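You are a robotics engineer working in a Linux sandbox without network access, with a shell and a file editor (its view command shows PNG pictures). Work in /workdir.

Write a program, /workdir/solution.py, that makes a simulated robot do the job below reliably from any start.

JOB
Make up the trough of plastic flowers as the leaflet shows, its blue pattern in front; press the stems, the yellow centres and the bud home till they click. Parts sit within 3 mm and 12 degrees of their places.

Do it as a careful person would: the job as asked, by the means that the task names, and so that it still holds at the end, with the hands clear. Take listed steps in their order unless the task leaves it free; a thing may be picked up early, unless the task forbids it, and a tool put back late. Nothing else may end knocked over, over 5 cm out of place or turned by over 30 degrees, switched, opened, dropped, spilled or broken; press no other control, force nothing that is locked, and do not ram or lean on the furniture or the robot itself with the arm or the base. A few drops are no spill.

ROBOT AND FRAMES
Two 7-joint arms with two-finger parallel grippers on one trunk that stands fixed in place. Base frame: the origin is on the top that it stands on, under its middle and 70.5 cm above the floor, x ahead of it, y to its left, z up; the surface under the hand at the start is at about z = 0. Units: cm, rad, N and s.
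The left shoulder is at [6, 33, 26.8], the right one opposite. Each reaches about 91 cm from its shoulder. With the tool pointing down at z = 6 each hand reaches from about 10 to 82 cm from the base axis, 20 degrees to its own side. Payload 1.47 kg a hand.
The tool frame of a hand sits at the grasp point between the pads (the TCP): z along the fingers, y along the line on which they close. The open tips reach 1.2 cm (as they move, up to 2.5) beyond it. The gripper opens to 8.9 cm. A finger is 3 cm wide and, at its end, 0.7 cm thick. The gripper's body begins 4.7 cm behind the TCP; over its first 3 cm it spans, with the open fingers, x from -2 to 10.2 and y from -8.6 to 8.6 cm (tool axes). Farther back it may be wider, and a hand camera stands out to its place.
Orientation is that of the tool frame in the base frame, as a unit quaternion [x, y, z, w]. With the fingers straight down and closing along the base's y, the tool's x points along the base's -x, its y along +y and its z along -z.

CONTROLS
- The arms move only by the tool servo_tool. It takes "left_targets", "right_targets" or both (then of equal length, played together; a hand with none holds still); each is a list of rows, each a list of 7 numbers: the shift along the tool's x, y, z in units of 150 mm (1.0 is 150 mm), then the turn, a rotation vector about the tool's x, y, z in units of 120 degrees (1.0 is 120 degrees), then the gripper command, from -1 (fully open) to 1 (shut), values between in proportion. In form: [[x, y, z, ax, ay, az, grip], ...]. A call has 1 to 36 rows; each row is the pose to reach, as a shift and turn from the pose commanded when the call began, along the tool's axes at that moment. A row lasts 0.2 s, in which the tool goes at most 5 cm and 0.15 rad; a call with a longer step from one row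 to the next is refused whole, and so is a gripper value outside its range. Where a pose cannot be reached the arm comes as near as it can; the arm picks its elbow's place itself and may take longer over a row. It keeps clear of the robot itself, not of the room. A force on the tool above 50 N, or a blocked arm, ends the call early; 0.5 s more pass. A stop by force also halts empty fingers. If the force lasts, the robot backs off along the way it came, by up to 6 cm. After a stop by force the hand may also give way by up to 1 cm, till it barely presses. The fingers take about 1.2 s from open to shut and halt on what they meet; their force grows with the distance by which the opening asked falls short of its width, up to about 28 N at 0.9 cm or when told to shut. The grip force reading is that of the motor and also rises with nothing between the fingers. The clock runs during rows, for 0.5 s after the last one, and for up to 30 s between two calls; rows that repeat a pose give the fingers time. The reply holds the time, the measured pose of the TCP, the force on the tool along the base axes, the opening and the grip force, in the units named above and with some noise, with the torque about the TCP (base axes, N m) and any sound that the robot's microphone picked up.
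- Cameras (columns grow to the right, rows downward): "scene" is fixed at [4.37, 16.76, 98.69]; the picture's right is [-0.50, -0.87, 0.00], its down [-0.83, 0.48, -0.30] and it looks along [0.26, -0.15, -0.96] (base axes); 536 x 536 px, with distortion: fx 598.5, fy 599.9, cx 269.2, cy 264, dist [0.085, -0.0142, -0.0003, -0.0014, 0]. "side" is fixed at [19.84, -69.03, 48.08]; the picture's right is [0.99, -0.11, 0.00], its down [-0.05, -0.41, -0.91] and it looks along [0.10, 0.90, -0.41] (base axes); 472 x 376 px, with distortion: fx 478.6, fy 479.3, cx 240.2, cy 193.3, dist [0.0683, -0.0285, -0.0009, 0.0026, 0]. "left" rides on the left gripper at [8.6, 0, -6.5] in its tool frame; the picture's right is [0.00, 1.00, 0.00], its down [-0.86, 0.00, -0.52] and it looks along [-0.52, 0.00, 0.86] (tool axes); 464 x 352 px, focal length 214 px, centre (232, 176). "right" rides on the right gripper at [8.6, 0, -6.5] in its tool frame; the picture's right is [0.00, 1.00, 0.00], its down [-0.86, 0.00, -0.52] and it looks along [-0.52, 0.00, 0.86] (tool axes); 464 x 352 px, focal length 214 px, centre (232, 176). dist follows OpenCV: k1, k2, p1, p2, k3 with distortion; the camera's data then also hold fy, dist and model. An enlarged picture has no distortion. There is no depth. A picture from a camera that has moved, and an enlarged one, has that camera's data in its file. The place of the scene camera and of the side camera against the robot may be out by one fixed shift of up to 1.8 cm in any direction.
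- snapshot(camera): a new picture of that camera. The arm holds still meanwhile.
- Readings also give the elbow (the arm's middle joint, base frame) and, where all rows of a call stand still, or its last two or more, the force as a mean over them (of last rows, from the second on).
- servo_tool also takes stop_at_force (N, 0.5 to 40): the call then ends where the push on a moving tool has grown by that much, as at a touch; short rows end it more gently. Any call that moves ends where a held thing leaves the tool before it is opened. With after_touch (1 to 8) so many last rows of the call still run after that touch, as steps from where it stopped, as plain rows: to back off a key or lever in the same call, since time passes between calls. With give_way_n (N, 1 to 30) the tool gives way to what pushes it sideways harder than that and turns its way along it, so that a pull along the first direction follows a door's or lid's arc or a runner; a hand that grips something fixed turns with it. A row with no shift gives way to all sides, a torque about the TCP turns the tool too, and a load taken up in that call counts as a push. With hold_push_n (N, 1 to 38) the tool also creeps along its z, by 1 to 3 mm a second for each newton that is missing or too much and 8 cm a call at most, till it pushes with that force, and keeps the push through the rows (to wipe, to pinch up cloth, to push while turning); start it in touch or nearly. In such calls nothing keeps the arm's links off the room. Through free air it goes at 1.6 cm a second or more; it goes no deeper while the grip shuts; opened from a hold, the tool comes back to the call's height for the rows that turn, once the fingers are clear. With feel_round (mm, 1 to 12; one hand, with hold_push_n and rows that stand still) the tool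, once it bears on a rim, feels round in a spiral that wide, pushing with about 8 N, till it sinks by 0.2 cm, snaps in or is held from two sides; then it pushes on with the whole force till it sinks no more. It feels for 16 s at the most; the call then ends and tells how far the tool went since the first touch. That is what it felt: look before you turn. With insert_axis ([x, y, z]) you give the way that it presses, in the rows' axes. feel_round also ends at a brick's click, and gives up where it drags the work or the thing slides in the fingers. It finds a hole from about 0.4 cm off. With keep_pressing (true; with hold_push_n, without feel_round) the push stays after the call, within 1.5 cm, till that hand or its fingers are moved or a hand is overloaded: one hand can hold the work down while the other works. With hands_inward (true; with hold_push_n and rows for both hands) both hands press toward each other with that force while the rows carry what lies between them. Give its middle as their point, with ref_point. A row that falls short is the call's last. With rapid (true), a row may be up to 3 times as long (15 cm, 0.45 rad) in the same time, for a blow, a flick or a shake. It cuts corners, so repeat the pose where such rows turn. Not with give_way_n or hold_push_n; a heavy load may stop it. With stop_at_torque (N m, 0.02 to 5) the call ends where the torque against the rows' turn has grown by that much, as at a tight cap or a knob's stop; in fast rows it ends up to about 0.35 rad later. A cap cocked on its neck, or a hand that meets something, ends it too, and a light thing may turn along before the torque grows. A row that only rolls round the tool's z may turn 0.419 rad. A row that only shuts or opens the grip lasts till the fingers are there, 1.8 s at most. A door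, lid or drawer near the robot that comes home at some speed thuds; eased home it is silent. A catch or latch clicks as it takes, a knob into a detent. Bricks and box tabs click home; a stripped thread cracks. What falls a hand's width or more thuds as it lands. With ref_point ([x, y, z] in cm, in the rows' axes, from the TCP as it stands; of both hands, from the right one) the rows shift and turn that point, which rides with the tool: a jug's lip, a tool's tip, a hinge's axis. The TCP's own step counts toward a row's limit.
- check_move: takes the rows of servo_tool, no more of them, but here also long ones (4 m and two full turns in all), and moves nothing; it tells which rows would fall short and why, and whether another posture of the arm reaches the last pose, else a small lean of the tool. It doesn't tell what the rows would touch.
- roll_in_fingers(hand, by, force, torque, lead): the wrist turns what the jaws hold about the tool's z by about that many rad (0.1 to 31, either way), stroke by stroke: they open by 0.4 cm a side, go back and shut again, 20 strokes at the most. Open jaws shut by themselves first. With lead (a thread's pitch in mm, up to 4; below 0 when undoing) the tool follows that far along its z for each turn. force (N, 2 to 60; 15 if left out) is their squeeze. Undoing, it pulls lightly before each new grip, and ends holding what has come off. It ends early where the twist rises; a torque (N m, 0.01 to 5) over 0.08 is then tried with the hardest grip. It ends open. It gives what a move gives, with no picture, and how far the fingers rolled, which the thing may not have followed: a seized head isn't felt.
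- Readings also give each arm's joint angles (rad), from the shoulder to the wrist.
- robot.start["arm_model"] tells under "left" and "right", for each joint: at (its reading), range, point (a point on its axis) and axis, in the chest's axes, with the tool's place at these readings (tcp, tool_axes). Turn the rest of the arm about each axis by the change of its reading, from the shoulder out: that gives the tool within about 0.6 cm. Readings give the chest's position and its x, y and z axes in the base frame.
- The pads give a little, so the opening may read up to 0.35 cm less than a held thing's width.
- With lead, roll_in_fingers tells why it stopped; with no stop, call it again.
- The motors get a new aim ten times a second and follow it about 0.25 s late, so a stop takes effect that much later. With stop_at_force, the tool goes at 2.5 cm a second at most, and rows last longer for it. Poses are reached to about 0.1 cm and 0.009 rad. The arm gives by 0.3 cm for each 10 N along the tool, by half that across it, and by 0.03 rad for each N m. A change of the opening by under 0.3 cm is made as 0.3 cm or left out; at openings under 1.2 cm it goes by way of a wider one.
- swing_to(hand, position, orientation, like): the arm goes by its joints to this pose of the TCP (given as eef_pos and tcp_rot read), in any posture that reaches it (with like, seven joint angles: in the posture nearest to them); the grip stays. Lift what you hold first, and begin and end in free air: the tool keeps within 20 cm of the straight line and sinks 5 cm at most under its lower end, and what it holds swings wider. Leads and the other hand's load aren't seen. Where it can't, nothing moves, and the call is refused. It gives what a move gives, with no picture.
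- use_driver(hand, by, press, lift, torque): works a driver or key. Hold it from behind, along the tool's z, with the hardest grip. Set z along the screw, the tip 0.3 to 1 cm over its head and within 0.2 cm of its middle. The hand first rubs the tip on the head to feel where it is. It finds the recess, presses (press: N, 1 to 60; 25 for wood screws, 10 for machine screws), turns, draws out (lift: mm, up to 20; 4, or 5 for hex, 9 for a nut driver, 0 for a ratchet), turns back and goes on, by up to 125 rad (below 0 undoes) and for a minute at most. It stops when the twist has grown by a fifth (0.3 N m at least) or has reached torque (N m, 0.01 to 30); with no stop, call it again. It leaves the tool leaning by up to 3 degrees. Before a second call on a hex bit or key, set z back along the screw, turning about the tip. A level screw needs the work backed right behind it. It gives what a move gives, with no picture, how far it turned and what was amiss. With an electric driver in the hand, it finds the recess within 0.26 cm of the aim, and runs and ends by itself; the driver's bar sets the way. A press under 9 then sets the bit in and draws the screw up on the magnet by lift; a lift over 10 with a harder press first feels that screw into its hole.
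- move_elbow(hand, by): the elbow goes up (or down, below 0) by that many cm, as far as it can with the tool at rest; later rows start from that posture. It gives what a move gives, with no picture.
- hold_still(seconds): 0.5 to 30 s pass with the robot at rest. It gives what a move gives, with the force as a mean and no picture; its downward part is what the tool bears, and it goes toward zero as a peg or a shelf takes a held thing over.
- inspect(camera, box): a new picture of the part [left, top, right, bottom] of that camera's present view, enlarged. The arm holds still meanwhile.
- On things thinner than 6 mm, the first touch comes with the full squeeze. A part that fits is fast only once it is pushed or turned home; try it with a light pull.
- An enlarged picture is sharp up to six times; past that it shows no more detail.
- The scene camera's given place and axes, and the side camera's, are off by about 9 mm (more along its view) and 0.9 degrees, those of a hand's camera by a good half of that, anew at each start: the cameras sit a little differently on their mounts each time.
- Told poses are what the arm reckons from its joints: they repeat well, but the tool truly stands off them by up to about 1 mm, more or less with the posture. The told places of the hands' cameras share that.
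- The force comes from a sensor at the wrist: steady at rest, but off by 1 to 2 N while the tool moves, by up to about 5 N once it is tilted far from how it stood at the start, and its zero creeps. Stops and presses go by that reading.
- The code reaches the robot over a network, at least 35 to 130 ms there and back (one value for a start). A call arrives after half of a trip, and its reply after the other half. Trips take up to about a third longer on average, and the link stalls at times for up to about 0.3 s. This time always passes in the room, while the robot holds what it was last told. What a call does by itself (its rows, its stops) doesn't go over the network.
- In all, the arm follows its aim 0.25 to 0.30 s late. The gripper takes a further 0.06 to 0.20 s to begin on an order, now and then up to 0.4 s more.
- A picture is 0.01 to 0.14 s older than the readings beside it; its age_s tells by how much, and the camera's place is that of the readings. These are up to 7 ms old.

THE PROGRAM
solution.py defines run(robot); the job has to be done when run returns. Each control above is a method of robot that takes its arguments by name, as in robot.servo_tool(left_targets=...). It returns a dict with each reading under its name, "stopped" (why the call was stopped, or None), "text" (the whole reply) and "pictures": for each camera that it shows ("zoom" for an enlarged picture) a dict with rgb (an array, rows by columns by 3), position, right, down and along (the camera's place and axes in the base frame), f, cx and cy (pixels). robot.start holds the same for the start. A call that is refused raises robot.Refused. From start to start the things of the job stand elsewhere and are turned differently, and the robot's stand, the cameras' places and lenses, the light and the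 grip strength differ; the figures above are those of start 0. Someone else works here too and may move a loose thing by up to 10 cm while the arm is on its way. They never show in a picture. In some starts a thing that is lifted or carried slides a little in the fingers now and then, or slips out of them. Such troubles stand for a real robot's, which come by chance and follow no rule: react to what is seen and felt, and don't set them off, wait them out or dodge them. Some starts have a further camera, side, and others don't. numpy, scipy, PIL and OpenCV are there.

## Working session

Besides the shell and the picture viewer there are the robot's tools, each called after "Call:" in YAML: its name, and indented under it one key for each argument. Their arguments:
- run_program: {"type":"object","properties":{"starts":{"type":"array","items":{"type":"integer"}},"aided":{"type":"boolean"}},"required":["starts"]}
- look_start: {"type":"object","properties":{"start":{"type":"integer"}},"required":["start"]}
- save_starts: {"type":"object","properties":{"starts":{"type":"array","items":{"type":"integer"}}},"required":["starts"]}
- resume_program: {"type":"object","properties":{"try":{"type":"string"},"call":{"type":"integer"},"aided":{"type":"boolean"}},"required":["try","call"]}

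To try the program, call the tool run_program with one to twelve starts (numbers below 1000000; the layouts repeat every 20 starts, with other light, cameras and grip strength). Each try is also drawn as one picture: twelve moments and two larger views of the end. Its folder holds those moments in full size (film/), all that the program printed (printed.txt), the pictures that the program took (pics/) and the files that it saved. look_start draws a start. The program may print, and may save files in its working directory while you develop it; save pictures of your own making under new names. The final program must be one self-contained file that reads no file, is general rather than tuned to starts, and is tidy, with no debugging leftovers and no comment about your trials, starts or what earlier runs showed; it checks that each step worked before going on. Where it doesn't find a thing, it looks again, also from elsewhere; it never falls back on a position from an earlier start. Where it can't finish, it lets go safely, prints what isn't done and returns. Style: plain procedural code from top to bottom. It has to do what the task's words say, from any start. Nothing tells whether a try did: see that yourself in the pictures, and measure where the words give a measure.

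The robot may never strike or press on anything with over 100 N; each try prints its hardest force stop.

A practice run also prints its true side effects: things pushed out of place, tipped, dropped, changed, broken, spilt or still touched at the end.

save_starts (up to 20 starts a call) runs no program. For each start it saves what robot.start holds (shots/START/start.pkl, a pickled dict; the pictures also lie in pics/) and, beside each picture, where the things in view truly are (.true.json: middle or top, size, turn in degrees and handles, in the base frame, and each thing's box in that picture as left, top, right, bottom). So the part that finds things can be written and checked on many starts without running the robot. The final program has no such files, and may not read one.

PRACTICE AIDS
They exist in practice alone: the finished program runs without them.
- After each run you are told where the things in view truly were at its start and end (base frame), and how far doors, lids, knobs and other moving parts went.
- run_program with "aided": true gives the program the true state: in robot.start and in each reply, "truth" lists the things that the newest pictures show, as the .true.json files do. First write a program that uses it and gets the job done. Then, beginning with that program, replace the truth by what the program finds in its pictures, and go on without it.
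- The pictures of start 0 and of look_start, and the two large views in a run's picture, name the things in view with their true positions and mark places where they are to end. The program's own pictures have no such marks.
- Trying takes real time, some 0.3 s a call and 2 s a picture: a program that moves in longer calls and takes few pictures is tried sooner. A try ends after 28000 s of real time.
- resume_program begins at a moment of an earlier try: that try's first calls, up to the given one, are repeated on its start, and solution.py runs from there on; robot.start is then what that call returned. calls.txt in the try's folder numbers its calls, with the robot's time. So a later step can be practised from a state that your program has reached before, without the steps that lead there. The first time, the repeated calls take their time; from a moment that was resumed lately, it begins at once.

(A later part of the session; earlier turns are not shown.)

View /workdir/dev/v.png

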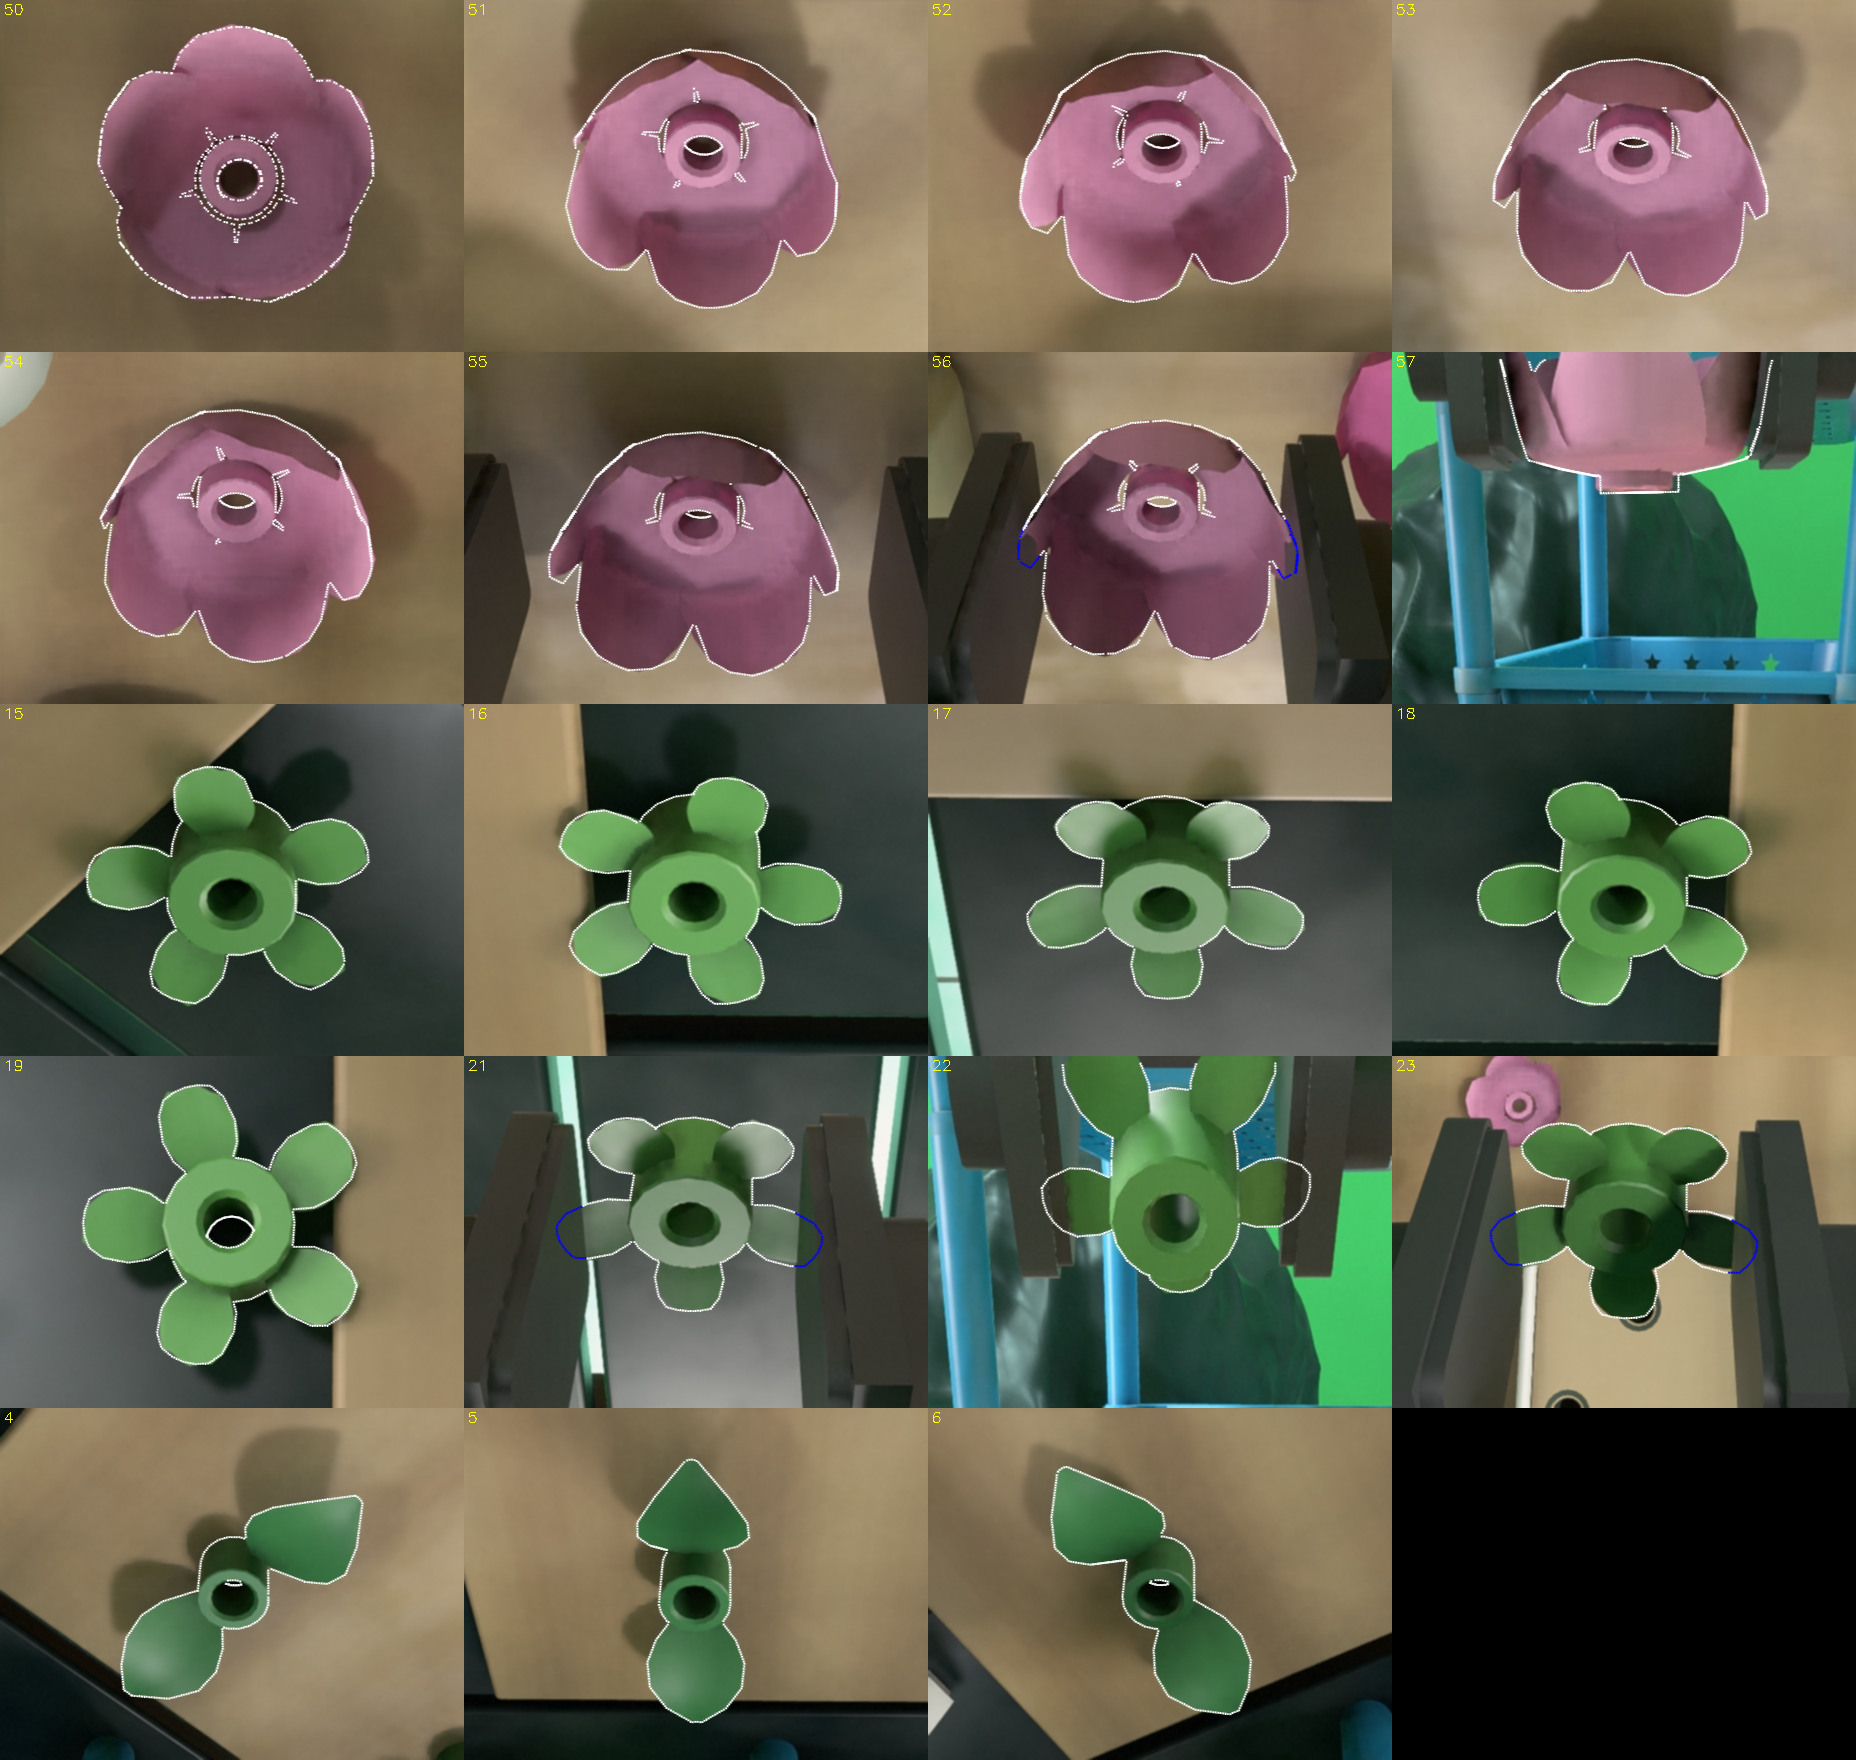

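```bash
cd /workdir; ls; ls src dev runs; wc -l src/* dev/*.py; cat src/00_head.py src/10_arms.py
```

```text
dev
pics
runs
shots
solution.py
src
start0
dev:
ba.py
base.py
c0.py
cal0.npy
calyx.npy
dry.py
hull.py
kin0.py
kin1.py
large.npy
leaf.npy
lib.py
m0.png
m1.png
mk.py
mkx.sh
ml.py
mont.py
plan0.py
q.py
rect.py
shapefit.py
shapes0.py
small.npy
t1.py
t2.py
t3.py
t4.py
t5.py
t6.py
t7.py
tr.py
v.png
v2.png
v_calyx.png
v_leaf.png
v_small.png
x.py

runs:
002_start1
003_start0
004_start0
005_start0
006_start15
007_start0
008_start0
009_start0
010_start0
011_start0
012_start0
013_start0
014_start0

src:
00_head.py
10_arms.py
20_mesh.py
30_move.py
40_see.py
   75 src/00_head.py
  126 src/10_arms.py
   57 src/20_mesh.py
  217 src/30_move.py
  207 src/40_see.py
   44 dev/ba.py
   98 dev/base.py
    9 dev/c0.py
   30 dev/dry.py
   25 dev/hull.py
   37 dev/kin0.py
   45 dev/kin1.py
   30 dev/lib.py
   15 dev/mk.py
   14 dev/ml.py
   12 dev/mont.py
   63 dev/plan0.py
   34 dev/q.py
   31 dev/rect.py
   52 dev/shapefit.py
    7 dev/shapes0.py
   10 dev/t1.py
   30 dev/t2.py
   22 dev/t3.py
   35 dev/t4.py
   29 dev/t5.py
   22 dev/t6.py
   33 dev/t7.py
    9 dev/tr.py
   44 dev/x.py
 1462 total
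"""Make up the trough of plastic flowers as the leaflet shows.

Units are cm, N and degrees (joint angles in rad). A pose is a 4 x 4 matrix.
The file runs from the bottom layer up: poses, the arms, the shapes of the
parts, clearance and moves, seeing, handling, and last the job itself.
"""
import cv2
import numpy as np
from scipy import ndimage
from scipy.optimize import least_squares
from scipy.spatial import cKDTree
from scipy.spatial.distance import cdist
from scipy.spatial.transform import Rotation

HANDS = ('left', 'right')
UP = np.array([0., 0., 1.])
NOW = {}      # the robot, its latest readings and the place of the bench
ARMS = {}     # per hand: joints, camera mount, opening and load
THINGS = []   # what has been found: dicts with kind, colour and pose


class Trouble(Exception):
    """A step did not work out; the caller may try it anew."""


# ---------------------------------------------------------------- poses

def frame(place=(0, 0, 0), axes=np.eye(3)):
    pose = np.eye(4)
    pose[:3, :3], pose[:3, 3] = axes, place
    return pose


def turned(axis, degrees):
    return frame(axes=Rotation.from_euler(axis, degrees, degrees=True).as_matrix())


def shifted(pose, by):
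    return frame(pose[:3, 3] + by, pose[:3, :3])


def inv(pose):
    return frame(-pose[:3, :3].T @ pose[:3, 3], pose[:3, :3].T)


def carry(pose, points):
    return np.asarray(points, float) @ pose[:3, :3].T + pose[:3, 3]


def unit(vectors):
    return vectors / (np.linalg.norm(vectors, axis=-1, keepdims=True) + 1e-12)


def apart(a, b):
    """Distance and angle between two poses."""
    step = inv(a) @ b
    return np.linalg.norm(step[:3, 3]), np.degrees(Rotation.from_matrix(step[:3, :3]).magnitude())


def tilt(pose):
    return np.degrees(np.arccos(np.clip(pose[2, 2], -1, 1)))


def heading(pose):
    return np.degrees(np.arctan2(pose[1, 0] - pose[0, 1], pose[0, 0] + pose[1, 1]))


def wrapped(degrees, period=360.):
    return (degrees + period / 2) % period - period / 2


def downward(yaw, lean=0., roll=0.):
    """Tool pointing down with its camera toward yaw; lean raises the camera."""
    return turned('z', yaw) @ turned('x', 180) @ turned('y', lean) @ turned('x', roll)


# ---------------------------------------------------------------- the arms

UPPER_ARM = np.array([5.25, 0, 29.3])
FOREARM = np.array([-7.75, 0, 34.25])
WRIST = np.array([-7.6, 0, 24.68])
WIDEST = 8.9


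def about_z(angle):
    c, s, o = np.cos(angle), np.sin(angle), np.zeros(len(angle))
    return np.stack([c, -s, o, s, c, o, o, o, o + 1], -1).reshape(-1, 3, 3)


def about_y(angle):
    c, s, o = np.cos(angle), np.sin(angle), np.zeros(len(angle))
    return np.stack([c, o, s, o, o + 1, o, -s, o, c], -1).reshape(-1, 3, 3)


def read_arms(start):
    for hand in HANDS:
        model = start['arm_model'][hand]
        back, signs = np.eye(3), []
        for axis, at, k in zip(model['axis'], model['at'], (2, 1, 2, 1, 2, 1, 2)):
            signs.append(np.sign((back @ axis)[k]))
            back = back @ Rotation.from_rotvec(-at * unit(np.array(axis))).as_matrix()
        ARMS[hand] = dict(
            signs=np.array(signs), range=np.array(model['range']),
            shoulder=np.array(model['point'][0]) + start['chest position'],
            roll=np.radians(heading(back @ np.array(model['tool_axes']).T)),
            gap=start[hand + '_finger_gap'], load=None, mount=np.eye(4))


def links(hand, joints):
    """Origins and axes of the seven links, for each row of joint angles."""
    arm = ARMS[hand]
    t = np.atleast_2d(joints) * arm['signs']
    axes = [about_z(t[:, 0])]
    for k in range(1, 6):
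        axes.append(axes[-1] @ (about_y if k % 2 else about_z)(t[:, k]))
    axes.append(axes[-1] @ about_z(t[:, 6] + arm['roll']))
    shoulder = np.tile(arm['shoulder'], (len(t), 1))
    elbow = shoulder + axes[2] @ UPPER_ARM
    wrist = elbow + axes[3] @ FOREARM
    origins = [shoulder, shoulder, elbow, elbow, wrist, wrist, wrist + axes[5] @ WRIST]
    return np.stack(origins, 1), np.stack(axes, 1)


def tool_at(hand, joints):
    origins, axes = links(hand, joints)
    return frame(origins[0, 6], axes[0, 6])


def postures(hand, pose, count=240):
    """Joint angles that give this tool pose, sampled along the last joint."""
    arm = ARMS[hand]
    t7 = np.linspace(-3.0, 3.0, count)
    sixth = pose[:3, :3] @ about_z(-t7 - arm['roll'])
    line = pose[:3, 3] - sixth @ WRIST - arm['shoulder']
    span = np.linalg.norm(line, axis=1)
    a, b = np.linalg.norm(UPPER_ARM), np.linalg.norm(FOREARM)
    bend = (span ** 2 - a ** 2 - b ** 2) / (2 * a * b)
    t4 = np.arctan2(*UPPER_ARM[::2]) - np.arctan2(*FOREARM[::2]) + np.arccos(np.clip(bend, -1, 1))
    chord = UPPER_ARM + about_y(t4) @ FOREARM
    slant = np.arctan2(chord[:, 0], chord[:, 2])
    aim = about_z(np.arctan2(line[:, 1], line[:, 0])) @ about_y(np.arccos(line[:, 2] / span))
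    y = np.einsum('nji,nj->ni', aim, sixth[:, :, 1])
    swivel = -np.cos(t4 - slant) * y[:, 2] / (np.sin(t4 - slant) * np.hypot(y[:, 0], y[:, 1]) + 1e-12)
    found = []
    for side in (1, -1):
        psi = np.arctan2(y[:, 1], y[:, 0]) + side * np.arccos(np.clip(swivel, -1, 1))
        third = aim @ about_z(psi) @ about_y(-slant)
        rest = np.swapaxes(third @ about_y(t4), 1, 2) @ sixth
        t5, t6 = np.arctan2(-rest[:, 0, 1], rest[:, 1, 1]), np.arctan2(-rest[:, 2, 0], rest[:, 2, 2])
        for s in (1, -1):
            t1 = np.arctan2(s * third[:, 1, 2], s * third[:, 0, 2])
            t2 = s * np.arccos(np.clip(third[:, 2, 2], -1, 1))
            t3 = np.arctan2(s * third[:, 2, 1], -s * third[:, 2, 0])
            joints = np.stack([t1, t2, t3, t4, t5, t6, t7], 1) * arm['signs']
            inside = ((joints > arm['range'][:, 0] + 0.1) & (joints < arm['range'][:, 1] - 0.1)).all(1)
            found.append(joints[inside & (abs(bend) < 0.985) & (abs(swivel) < 1)])
    return np.concatenate(found)


def tip_reach(gap):
    """How far the finger tips stand beyond the tool point at this opening."""
    return np.sqrt(5.5 ** 2 - (gap / 2 - 0.9) ** 2) - 3.0


def chain(points, radius):
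    """Balls (x, y, z, r) along a broken line."""
    balls = [[*points[0], radius]]
        count = int(np.ceil(np.linalg.norm(np.subtract(b, a)) / radius))
        balls += [[*p, radius] for p in np.linspace(a, b, count + 1)[1:]]
    return balls


ARM_HULL = [
    (1, chain([(0, 0, 0), (0, -8, 0), (0, -8, 9), (0, 0, 13), (0, 0, 20)], 5.5)),
    (2, chain([(-5.25, 0, -9), (-3, -5, -4), (0, -6, 0)], 5.5)),
    (3, chain([(0, 6, 0), (-7.75, 3, 3), (-7.75, 0, 16)], 6.0)),
    (4, chain([(0, 0, -18), (0, 8, -9), (0, 8, 0), (0, -2, 0)], 4.8)),
    (5, chain([(0, 0, 0), (-7.6, 0, 0)], 5.3) + chain([(-7.6, 0, 4), (-7.6, 0, 9)], 4.6))]
ARM_LINK = np.array([k for k, balls in ARM_HULL for _ in balls])
ARM_BALLS = np.array([ball for _, balls in ARM_HULL for ball in balls], float)


def hand_balls(gap):
    """The gripper, its fingers and its camera as balls in the tool frame."""
    tip, y = tip_reach(gap), gap / 2
    half = chain([(x, y + 0.35, tip - z) for x, z in ((-1.15, 3.7), (-1.15, 0.36), (1.15, 0.36), (1.15, 3.7))], 0.36)
    half += chain([(0, y + 0.7, tip - 1.3), (0, y + 0.7, tip - 3.7)], 0.7)
    for x in (-0.6, 0.6):
        half += chain([(x, y + 1.3, tip - 4.9), (x, y + 2.8, tip - 6.0), (x / 3, 4.1 + 0.36 * gap, tip - 7.0)], 1.3)
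        half += [[x, 1.1, -6.7, 2.2], [x, 3.3, -6.7, 2.2]]
    half += [[0, 0.7, -9.5, 3.4], [0, 2.2, -9.5, 3.4], [0, 1.5, -13, 4.0]]
    middle = [[-4.2, 0, -9, 2.3], [-4.2, 0, -11.3, 2.3], [8.9, 0, -7.0, 2.3], [6.2, 0, -10.2, 1.4]]
    return np.vstack([half, np.array(half) * [1, -1, 1, 1], middle])


def arm_points(hand, joints):
    origins, axes = links(hand, joints)
    centres = ARM_BALLS[:, :3] * [1, 1 if hand == 'left' else -1, 1]
    return origins[:, ARM_LINK] + np.einsum('nkij,kj->nki', axes[:, ARM_LINK], centres)
```

```bash
cd /workdir; cat src/20_mesh.py src/30_move.py
```

```text
# ---------------------------------------------------------------- shapes

def grid_faces(rows, columns, closed):
    index = np.arange(rows * columns).reshape(rows, columns)
    if closed:
        index = np.c_[index, index[:, 0]]
    a, b, c, d = (part.ravel() for part in (index[:-1, :-1], index[:-1, 1:], index[1:, 1:], index[1:, :-1]))
    return np.r_[np.c_[a, b, c], np.c_[a, c, d]]


def lathe(profile, at=(0, 0, 0), sides=20):
    """A round piece from (radius, height) pairs."""
    angles = np.arange(sides) * 2 * np.pi / sides
    points = [(r * np.cos(a), r * np.sin(a), z) for r, z in profile for a in angles]
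    return [(np.array(points) + at, grid_faces(len(profile), sides, True))]


def tube(radius, height, bore):
    return lathe([(bore, 0), (radius, 0), (radius, height), (bore, height), (bore, 0)])


def petals(count, ribs):
    """A ring of petals. A rib is radius, height, half width, and how far its ends lie in and up."""
    points = [(r - inward * a * a, half * a, z + rise * a * a)
              for r, z, half, inward, rise in ribs for a in np.linspace(-1, 1, 5)]
    return [(carry(turned('z', 360 * k / count), points), grid_faces(len(ribs), 5, False)) for k in range(count)]


def block(x, y, z):
    ring = np.array([(x[0], y[0]), (x[1], y[0]), (x[1], y[1]), (x[0], y[1])], float)
    middle = ring * 0.01 + ring.mean(0) * 0.99
    rings = zip((middle, ring, ring, middle), (z[0], z[0], z[1], z[1]))
    return [(np.array([(*p, height) for points, height in rings for p in points]), grid_faces(4, 4, True))]


def shape(pieces, **facts):
    """Join pieces to one mesh, with its edges and a cloud of points on its surface."""
    starts = np.cumsum([0] + [len(points) for points, _ in pieces])
    points = np.vstack([points for points, _ in pieces])
    faces = np.vstack([faces + start for (_, faces), start in zip(pieces, starts)])
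    sides = {}
    for k, face in enumerate(faces):
        for a, b in zip(face, np.roll(face, 1)):
            sides.setdefault((min(a, b), max(a, b)), []).append(k)
    cloud = []
    for a, b, c in points[faces]:
        n, m, o = (int(np.linalg.norm(side) / 0.3) + 2 for side in (a - b, b - c, c - a))
        a, b, c = (a, b, c) if n <= min(m, o) else (b, c, a) if m <= o else (c, a, b)
        cloud.append(np.linspace(np.linspace(a, b, min(n, m, o)), c, max(n, m, o)).reshape(-1, 3))
    cloud = np.vstack(cloud)
    cloud = cloud[np.unique(np.round(cloud / 0.25), axis=0, return_index=True)[1]]
    middle = np.array([0, 0, (points[:, 2].min() + points[:, 2].max()) / 2])
    return dict(points=points, faces=faces, edges=np.array(list(sides)), cloud=cloud, middle=middle,
                beside=np.array([(pair[0], pair[-1]) for pair in sides.values()]),
                radius=np.linalg.norm(points - middle, axis=1).max(), **facts)


# ---------------------------------------------------------------- clearance

BOARD_TOP = 0.8
BOARD = np.array([[-11.5, 17.5], [-27, 27]])
# Zones round the board that the arms keep out of, from the trough's place on it.
KEEP_OUT = np.array([
    [[-11.5, 12], [29.3, 62], [0, 41.5]],    # trolley
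    [[12, 37], [32, 65], [0, 110]],          # shelves
    [[-11, 23], [-60, -29.5], [0, 7.5]],     # mallet and box
    [[17, 60], [-70, -37], [0, 30]],         # cans and bottle
    [[18.7, 40], [-19, 19], [0, 4]],         # leaflet, leaning back
    [[20.5, 40], [-19, 19], [0, 8]],
    [[22.7, 40], [-19, 19], [0, 14]],
    [[26, 40], [-19, 19], [0, 21]],
    [[30, 40], [-19, 19], [0, 29]]], float)
POST = [[-8, 8.5], [-6, 6], [0, 110]]
FREE_AIR = 1.2


def surroundings(hand, without=()):
    """All that this hand's arm has to keep off: blocks, points of things, the robot."""
    bench = np.append(NOW['bench'], 0)[:, None]
    board = np.vstack([BOARD, [-5, BOARD_TOP]]) + bench
    table = [[-10, 100], [-90, 120], [-5, 0]]
    held = [ARMS[h]['load'] for h in HANDS]
    points = [carry(t['pose'], SHAPES[t['kind']]['cloud']) for t in THINGS
              if not any(t is u for u in [*without, *held])]
    other = HANDS[hand == 'left']
    robot = [np.c_[arm_points(other, joints_now(other))[0], ARM_BALLS[:, 3]]]
    balls = hand_balls(WIDEST)[::4]
    robot.append(np.c_[carry(tool(other), balls[:, :3]), balls[:, 3] + 1.5])
    for h in HANDS:
        x, y, z = ARMS[h]['shoulder']
        robot.append(chain([(x, y, -2), (x, y, 0)], 6.6) + chain([(x, y, 4), (x, y, z - 6)], 5.0))
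    return dict(blocks=np.concatenate([KEEP_OUT + bench, [POST, board, table]]),
                things=cKDTree(np.vstack(points + [[0, 0, -99]])), robot=np.vstack(robot),
                others=len(robot[0]) + len(robot[1]))


def room_at(points, radii, around, robot):
    """Least gap between each set of balls and the surroundings, up to 8 cm."""
    flat = points.reshape(-1, 3)
    gap = np.minimum(around['things'].query(flat, distance_upper_bound=9)[0], (cdist(flat, robot[:, :3]) - robot[:, 3]).min(1))
    for block in around['blocks']:
        gap = np.minimum(gap, np.linalg.norm(flat - np.clip(flat, block[:, 0], block[:, 1]), axis=1))
    return np.minimum((gap.reshape(points.shape[:2]) - radii).min(1), 8)


def hand_room(poses, balls, around):
    poses = np.asarray(poses)
    points = np.einsum('nij,kj->nki', poses[:, :3, :3], balls[:, :3]) + poses[:, None, :3, 3]
    return room_at(points, balls[:, 3], around, around['robot'])


def arm_room(hand, joints, around):
    points, far = arm_points(hand, joints), ARM_LINK >= 4
    room = np.minimum(room_at(points[:, far], ARM_BALLS[far, 3], around, around['robot']),
                      room_at(points[:, ~far], ARM_BALLS[~far, 3], around, around['robot'][:around['others']]))
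    place = links(hand, joints)
    ends = place[0][:, 6, None] + np.einsum('nij,kj->nki', place[1][:, 6], [[0, 0, -2], [0, 0, -9], [0, 0, -17], [8.9, 0, -7]])
    own = np.linalg.norm(ends[:, :, None] - points[:, None, ARM_LINK <= 2], axis=3) - 5.5 - np.array([3., 4.5, 4, 2])[:, None]
    return np.minimum(room, own.min((1, 2)))


def load_balls(thing, grasp):
    """Balls round a thing that is held; grasp is its pose in the tool frame."""
    cloud = SHAPES[thing['kind']]['cloud']
    cloud = cloud[np.unique(np.round(cloud / 0.7), axis=0, return_index=True)[1]]
    return np.c_[carry(grasp, cloud), np.full(len(cloud), 0.1)]


def carried_balls(hand):
    arm = ARMS[hand]
    balls = hand_balls(NOW['read'][hand + '_finger_gap'])
    return balls if arm['load'] is None else np.vstack([balls, load_balls(arm['load'], arm['load']['grasp'])])


def best_postures(hand, poses, around):
    """Postures for the first pose, best first, from which the arm can follow all the poses."""
    first = postures(hand, poses[0], 120)
    if not len(first):
        return first, np.zeros(0)
    room, joints = arm_room(hand, first, around), first
    for pose in poses[1:]:
        following = postures(hand, pose, 480)
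        if not len(following) or room.max() < 0.5:
            return first[:0], np.zeros(0)
        steps = cdist(joints, following)
        joints = following[steps.argmin(1)]
        room = np.where(steps.min(1) < 0.9, np.minimum(room, arm_room(hand, joints, around)), -1)
    cost = (1.5 * np.maximum(4 - room, 0) + abs(first[:, 2]) + 0.6 * abs(first[:, 4])
            + 0.15 * abs(first - joints_now(hand)).sum(1) + 3 * np.maximum(abs(first) - 2.7, 0)[:, ::2].sum(1))
    order = [i for i in np.argsort(cost) if room[i] > 0.5]
    return first[order], cost[order]


def find_way(hand, goal, around):
    """Postures that lead to the goal along straight, clear lines of the joints."""
    start, balls = joints_now(hand), carried_balls(hand)

    def room(joints):
        origins, axes = links(hand, joints)
        poses = np.concatenate([axes[:, 6], origins[:, 6, :, None]], 2)
        return np.minimum(arm_room(hand, joints, around), hand_room(poses, balls, around)), origins[:, 6]

    ends = np.minimum(room(np.array([start, goal]))[0] - 0.25, FREE_AIR)

    def clear(a, b):
        count = int(np.ceil(abs((b - a) * [6, 6, 4, 4, 3, 3, 1.5]).max() * 5)) + 2
        for share in (np.linspace(0, 1, 7), np.linspace(0, 1, count)):
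            joints = a + (b - a) * share[:, None]
            need = np.minimum(2.0, np.minimum(ends[0] + 6 * abs(joints - start).max(1), ends[1] + 6 * abs(joints - goal).max(1)))
            gap, path = room(joints)
            stray = np.linalg.norm(path - (path[0] + (path[-1] - path[0]) * share[:, None]), axis=1).max()
            if (gap < need).any() or stray > 15 or path[:, 2].min() < path[[0, -1], 2].min() - 3.5:
                return False
        return True

    if clear(start, goal):
        return [goal]
    chance = np.random.default_rng(0)
    stops = [start + (goal - start) * chance.choice([0, 0.25, 0.5, 0.75, 1], (240, 1))
             + chance.normal(0, 1, (240, 7)) * chance.uniform(0.1, 0.6, (240, 1))]
    for end in (start, goal):
        for by in ([0, 0, 7], [0, 0, 15], [0, 0, 25], [0, -8, 10], [-6, 0, 12], [0, -15, 20]):
            near = postures(hand, shifted(tool_at(hand, end), by))
            stops.append(near[np.argsort(abs(near - end).sum(1))[:1]])
    stops = np.vstack(stops)
    limits = ARMS[hand]['range']
    stops = stops[((stops > limits[:, 0] + 0.12) & (stops < limits[:, 1] - 0.12)).all(1) & (stops[:, 3] < 2.7)]
    stops = stops[room(stops)[0] > 2.5]
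    stops = stops[np.argsort(np.linalg.norm(stops - start, axis=1) + np.linalg.norm(stops - goal, axis=1))]
    outs, ins = [], []
    for stop in stops:
        leaves, arrives = clear(start, stop), clear(stop, goal)
        if leaves and arrives:
            return [stop, goal]
        outs += [stop] * leaves
        ins += [stop] * arrives
    pairs = sorted(((a, b) for a in outs for b in ins), key=lambda pair: np.linalg.norm(pair[0] - pair[1]))
    for a, b in pairs[:150]:
        if clear(a, b):
            return [a, b, goal]
    return None


# ---------------------------------------------------------------- moves

def order(control, **arguments):
    """Call one of the robot's controls and keep its readings."""
    try:
        reply = getattr(NOW['robot'], control)(**arguments)
    except NOW['robot'].Refused as refusal:
        raise Trouble(f'{control} was refused: {refusal}') from None
    if 'left_eef_pos' in reply:
        NOW['read'] = reply
    return reply


def tool(hand):
    read = NOW['read']
    return frame(read[hand + '_eef_pos'], Rotation.from_quat(read[hand + '_tcp_rot']).as_matrix())


def joints_now(hand):
    return np.array(NOW['read'][hand + '_joint angles'], float)


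def force(hand):
    return np.array(NOW['read'][hand + '_contact_force'], float)


def opening(hand):
    return NOW['read'][hand + '_finger_gap']


def servo(hand, step, pace=3.0, rest=0, **options):
    """Move by a step given in the tool frame, at most pace cm a row, then rest some rows."""
    shift, turn = step[:3, 3], Rotation.from_matrix(step[:3, :3]).as_rotvec()
    count = int(np.clip(np.ceil(max(np.linalg.norm(shift) / pace, np.linalg.norm(turn) / 0.1)), 1, 36 - rest))
    grip = float(np.clip(1 - 2 * ARMS[hand]['gap'] / WIDEST, -1, 1))
    rows = [[*(shift * k / count / 15), *(turn * k / count / np.radians(120)), grip]
            for k in [*range(1, count + 1), *[count] * rest]]
    return order('servo_tool', **{hand + '_targets': np.array(rows).tolist()}, **options)


def slide(hand, by, **options):
    """Shift the tool by a vector given in the base frame."""
    return servo(hand, frame(tool(hand)[:3, :3].T @ by), **options)


def glide(hand, pose, rest=2, **options):
    """Go straight to a pose nearby."""
    return servo(hand, inv(tool(hand)) @ pose, rest=rest, **options)


def set_gap(hand, gap):
    ARMS[hand]['gap'] = float(np.clip(gap, 0, WIDEST))
    return servo(hand, np.eye(4))


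def swing(hand, goals):
    """Go through free air to the first of these postures that there is a way to."""
    for goal in goals[:40:8]:
        way = find_way(hand, goal, surroundings(hand))
        if way is None:
            continue
        for joints in way:
            pose = tool_at(hand, joints)
            reply = order('swing_to', hand=hand, position=pose[:3, 3].tolist(), like=joints.tolist(),
                          orientation=Rotation.from_matrix(pose[:3, :3]).as_quat().tolist())
            if reply['stopped'] or apart(tool(hand), pose)[0] > 1:
                raise Trouble(f'the {hand} arm was stopped on its way')
        return
    raise Trouble(f'there is no free way for the {hand} arm')
```

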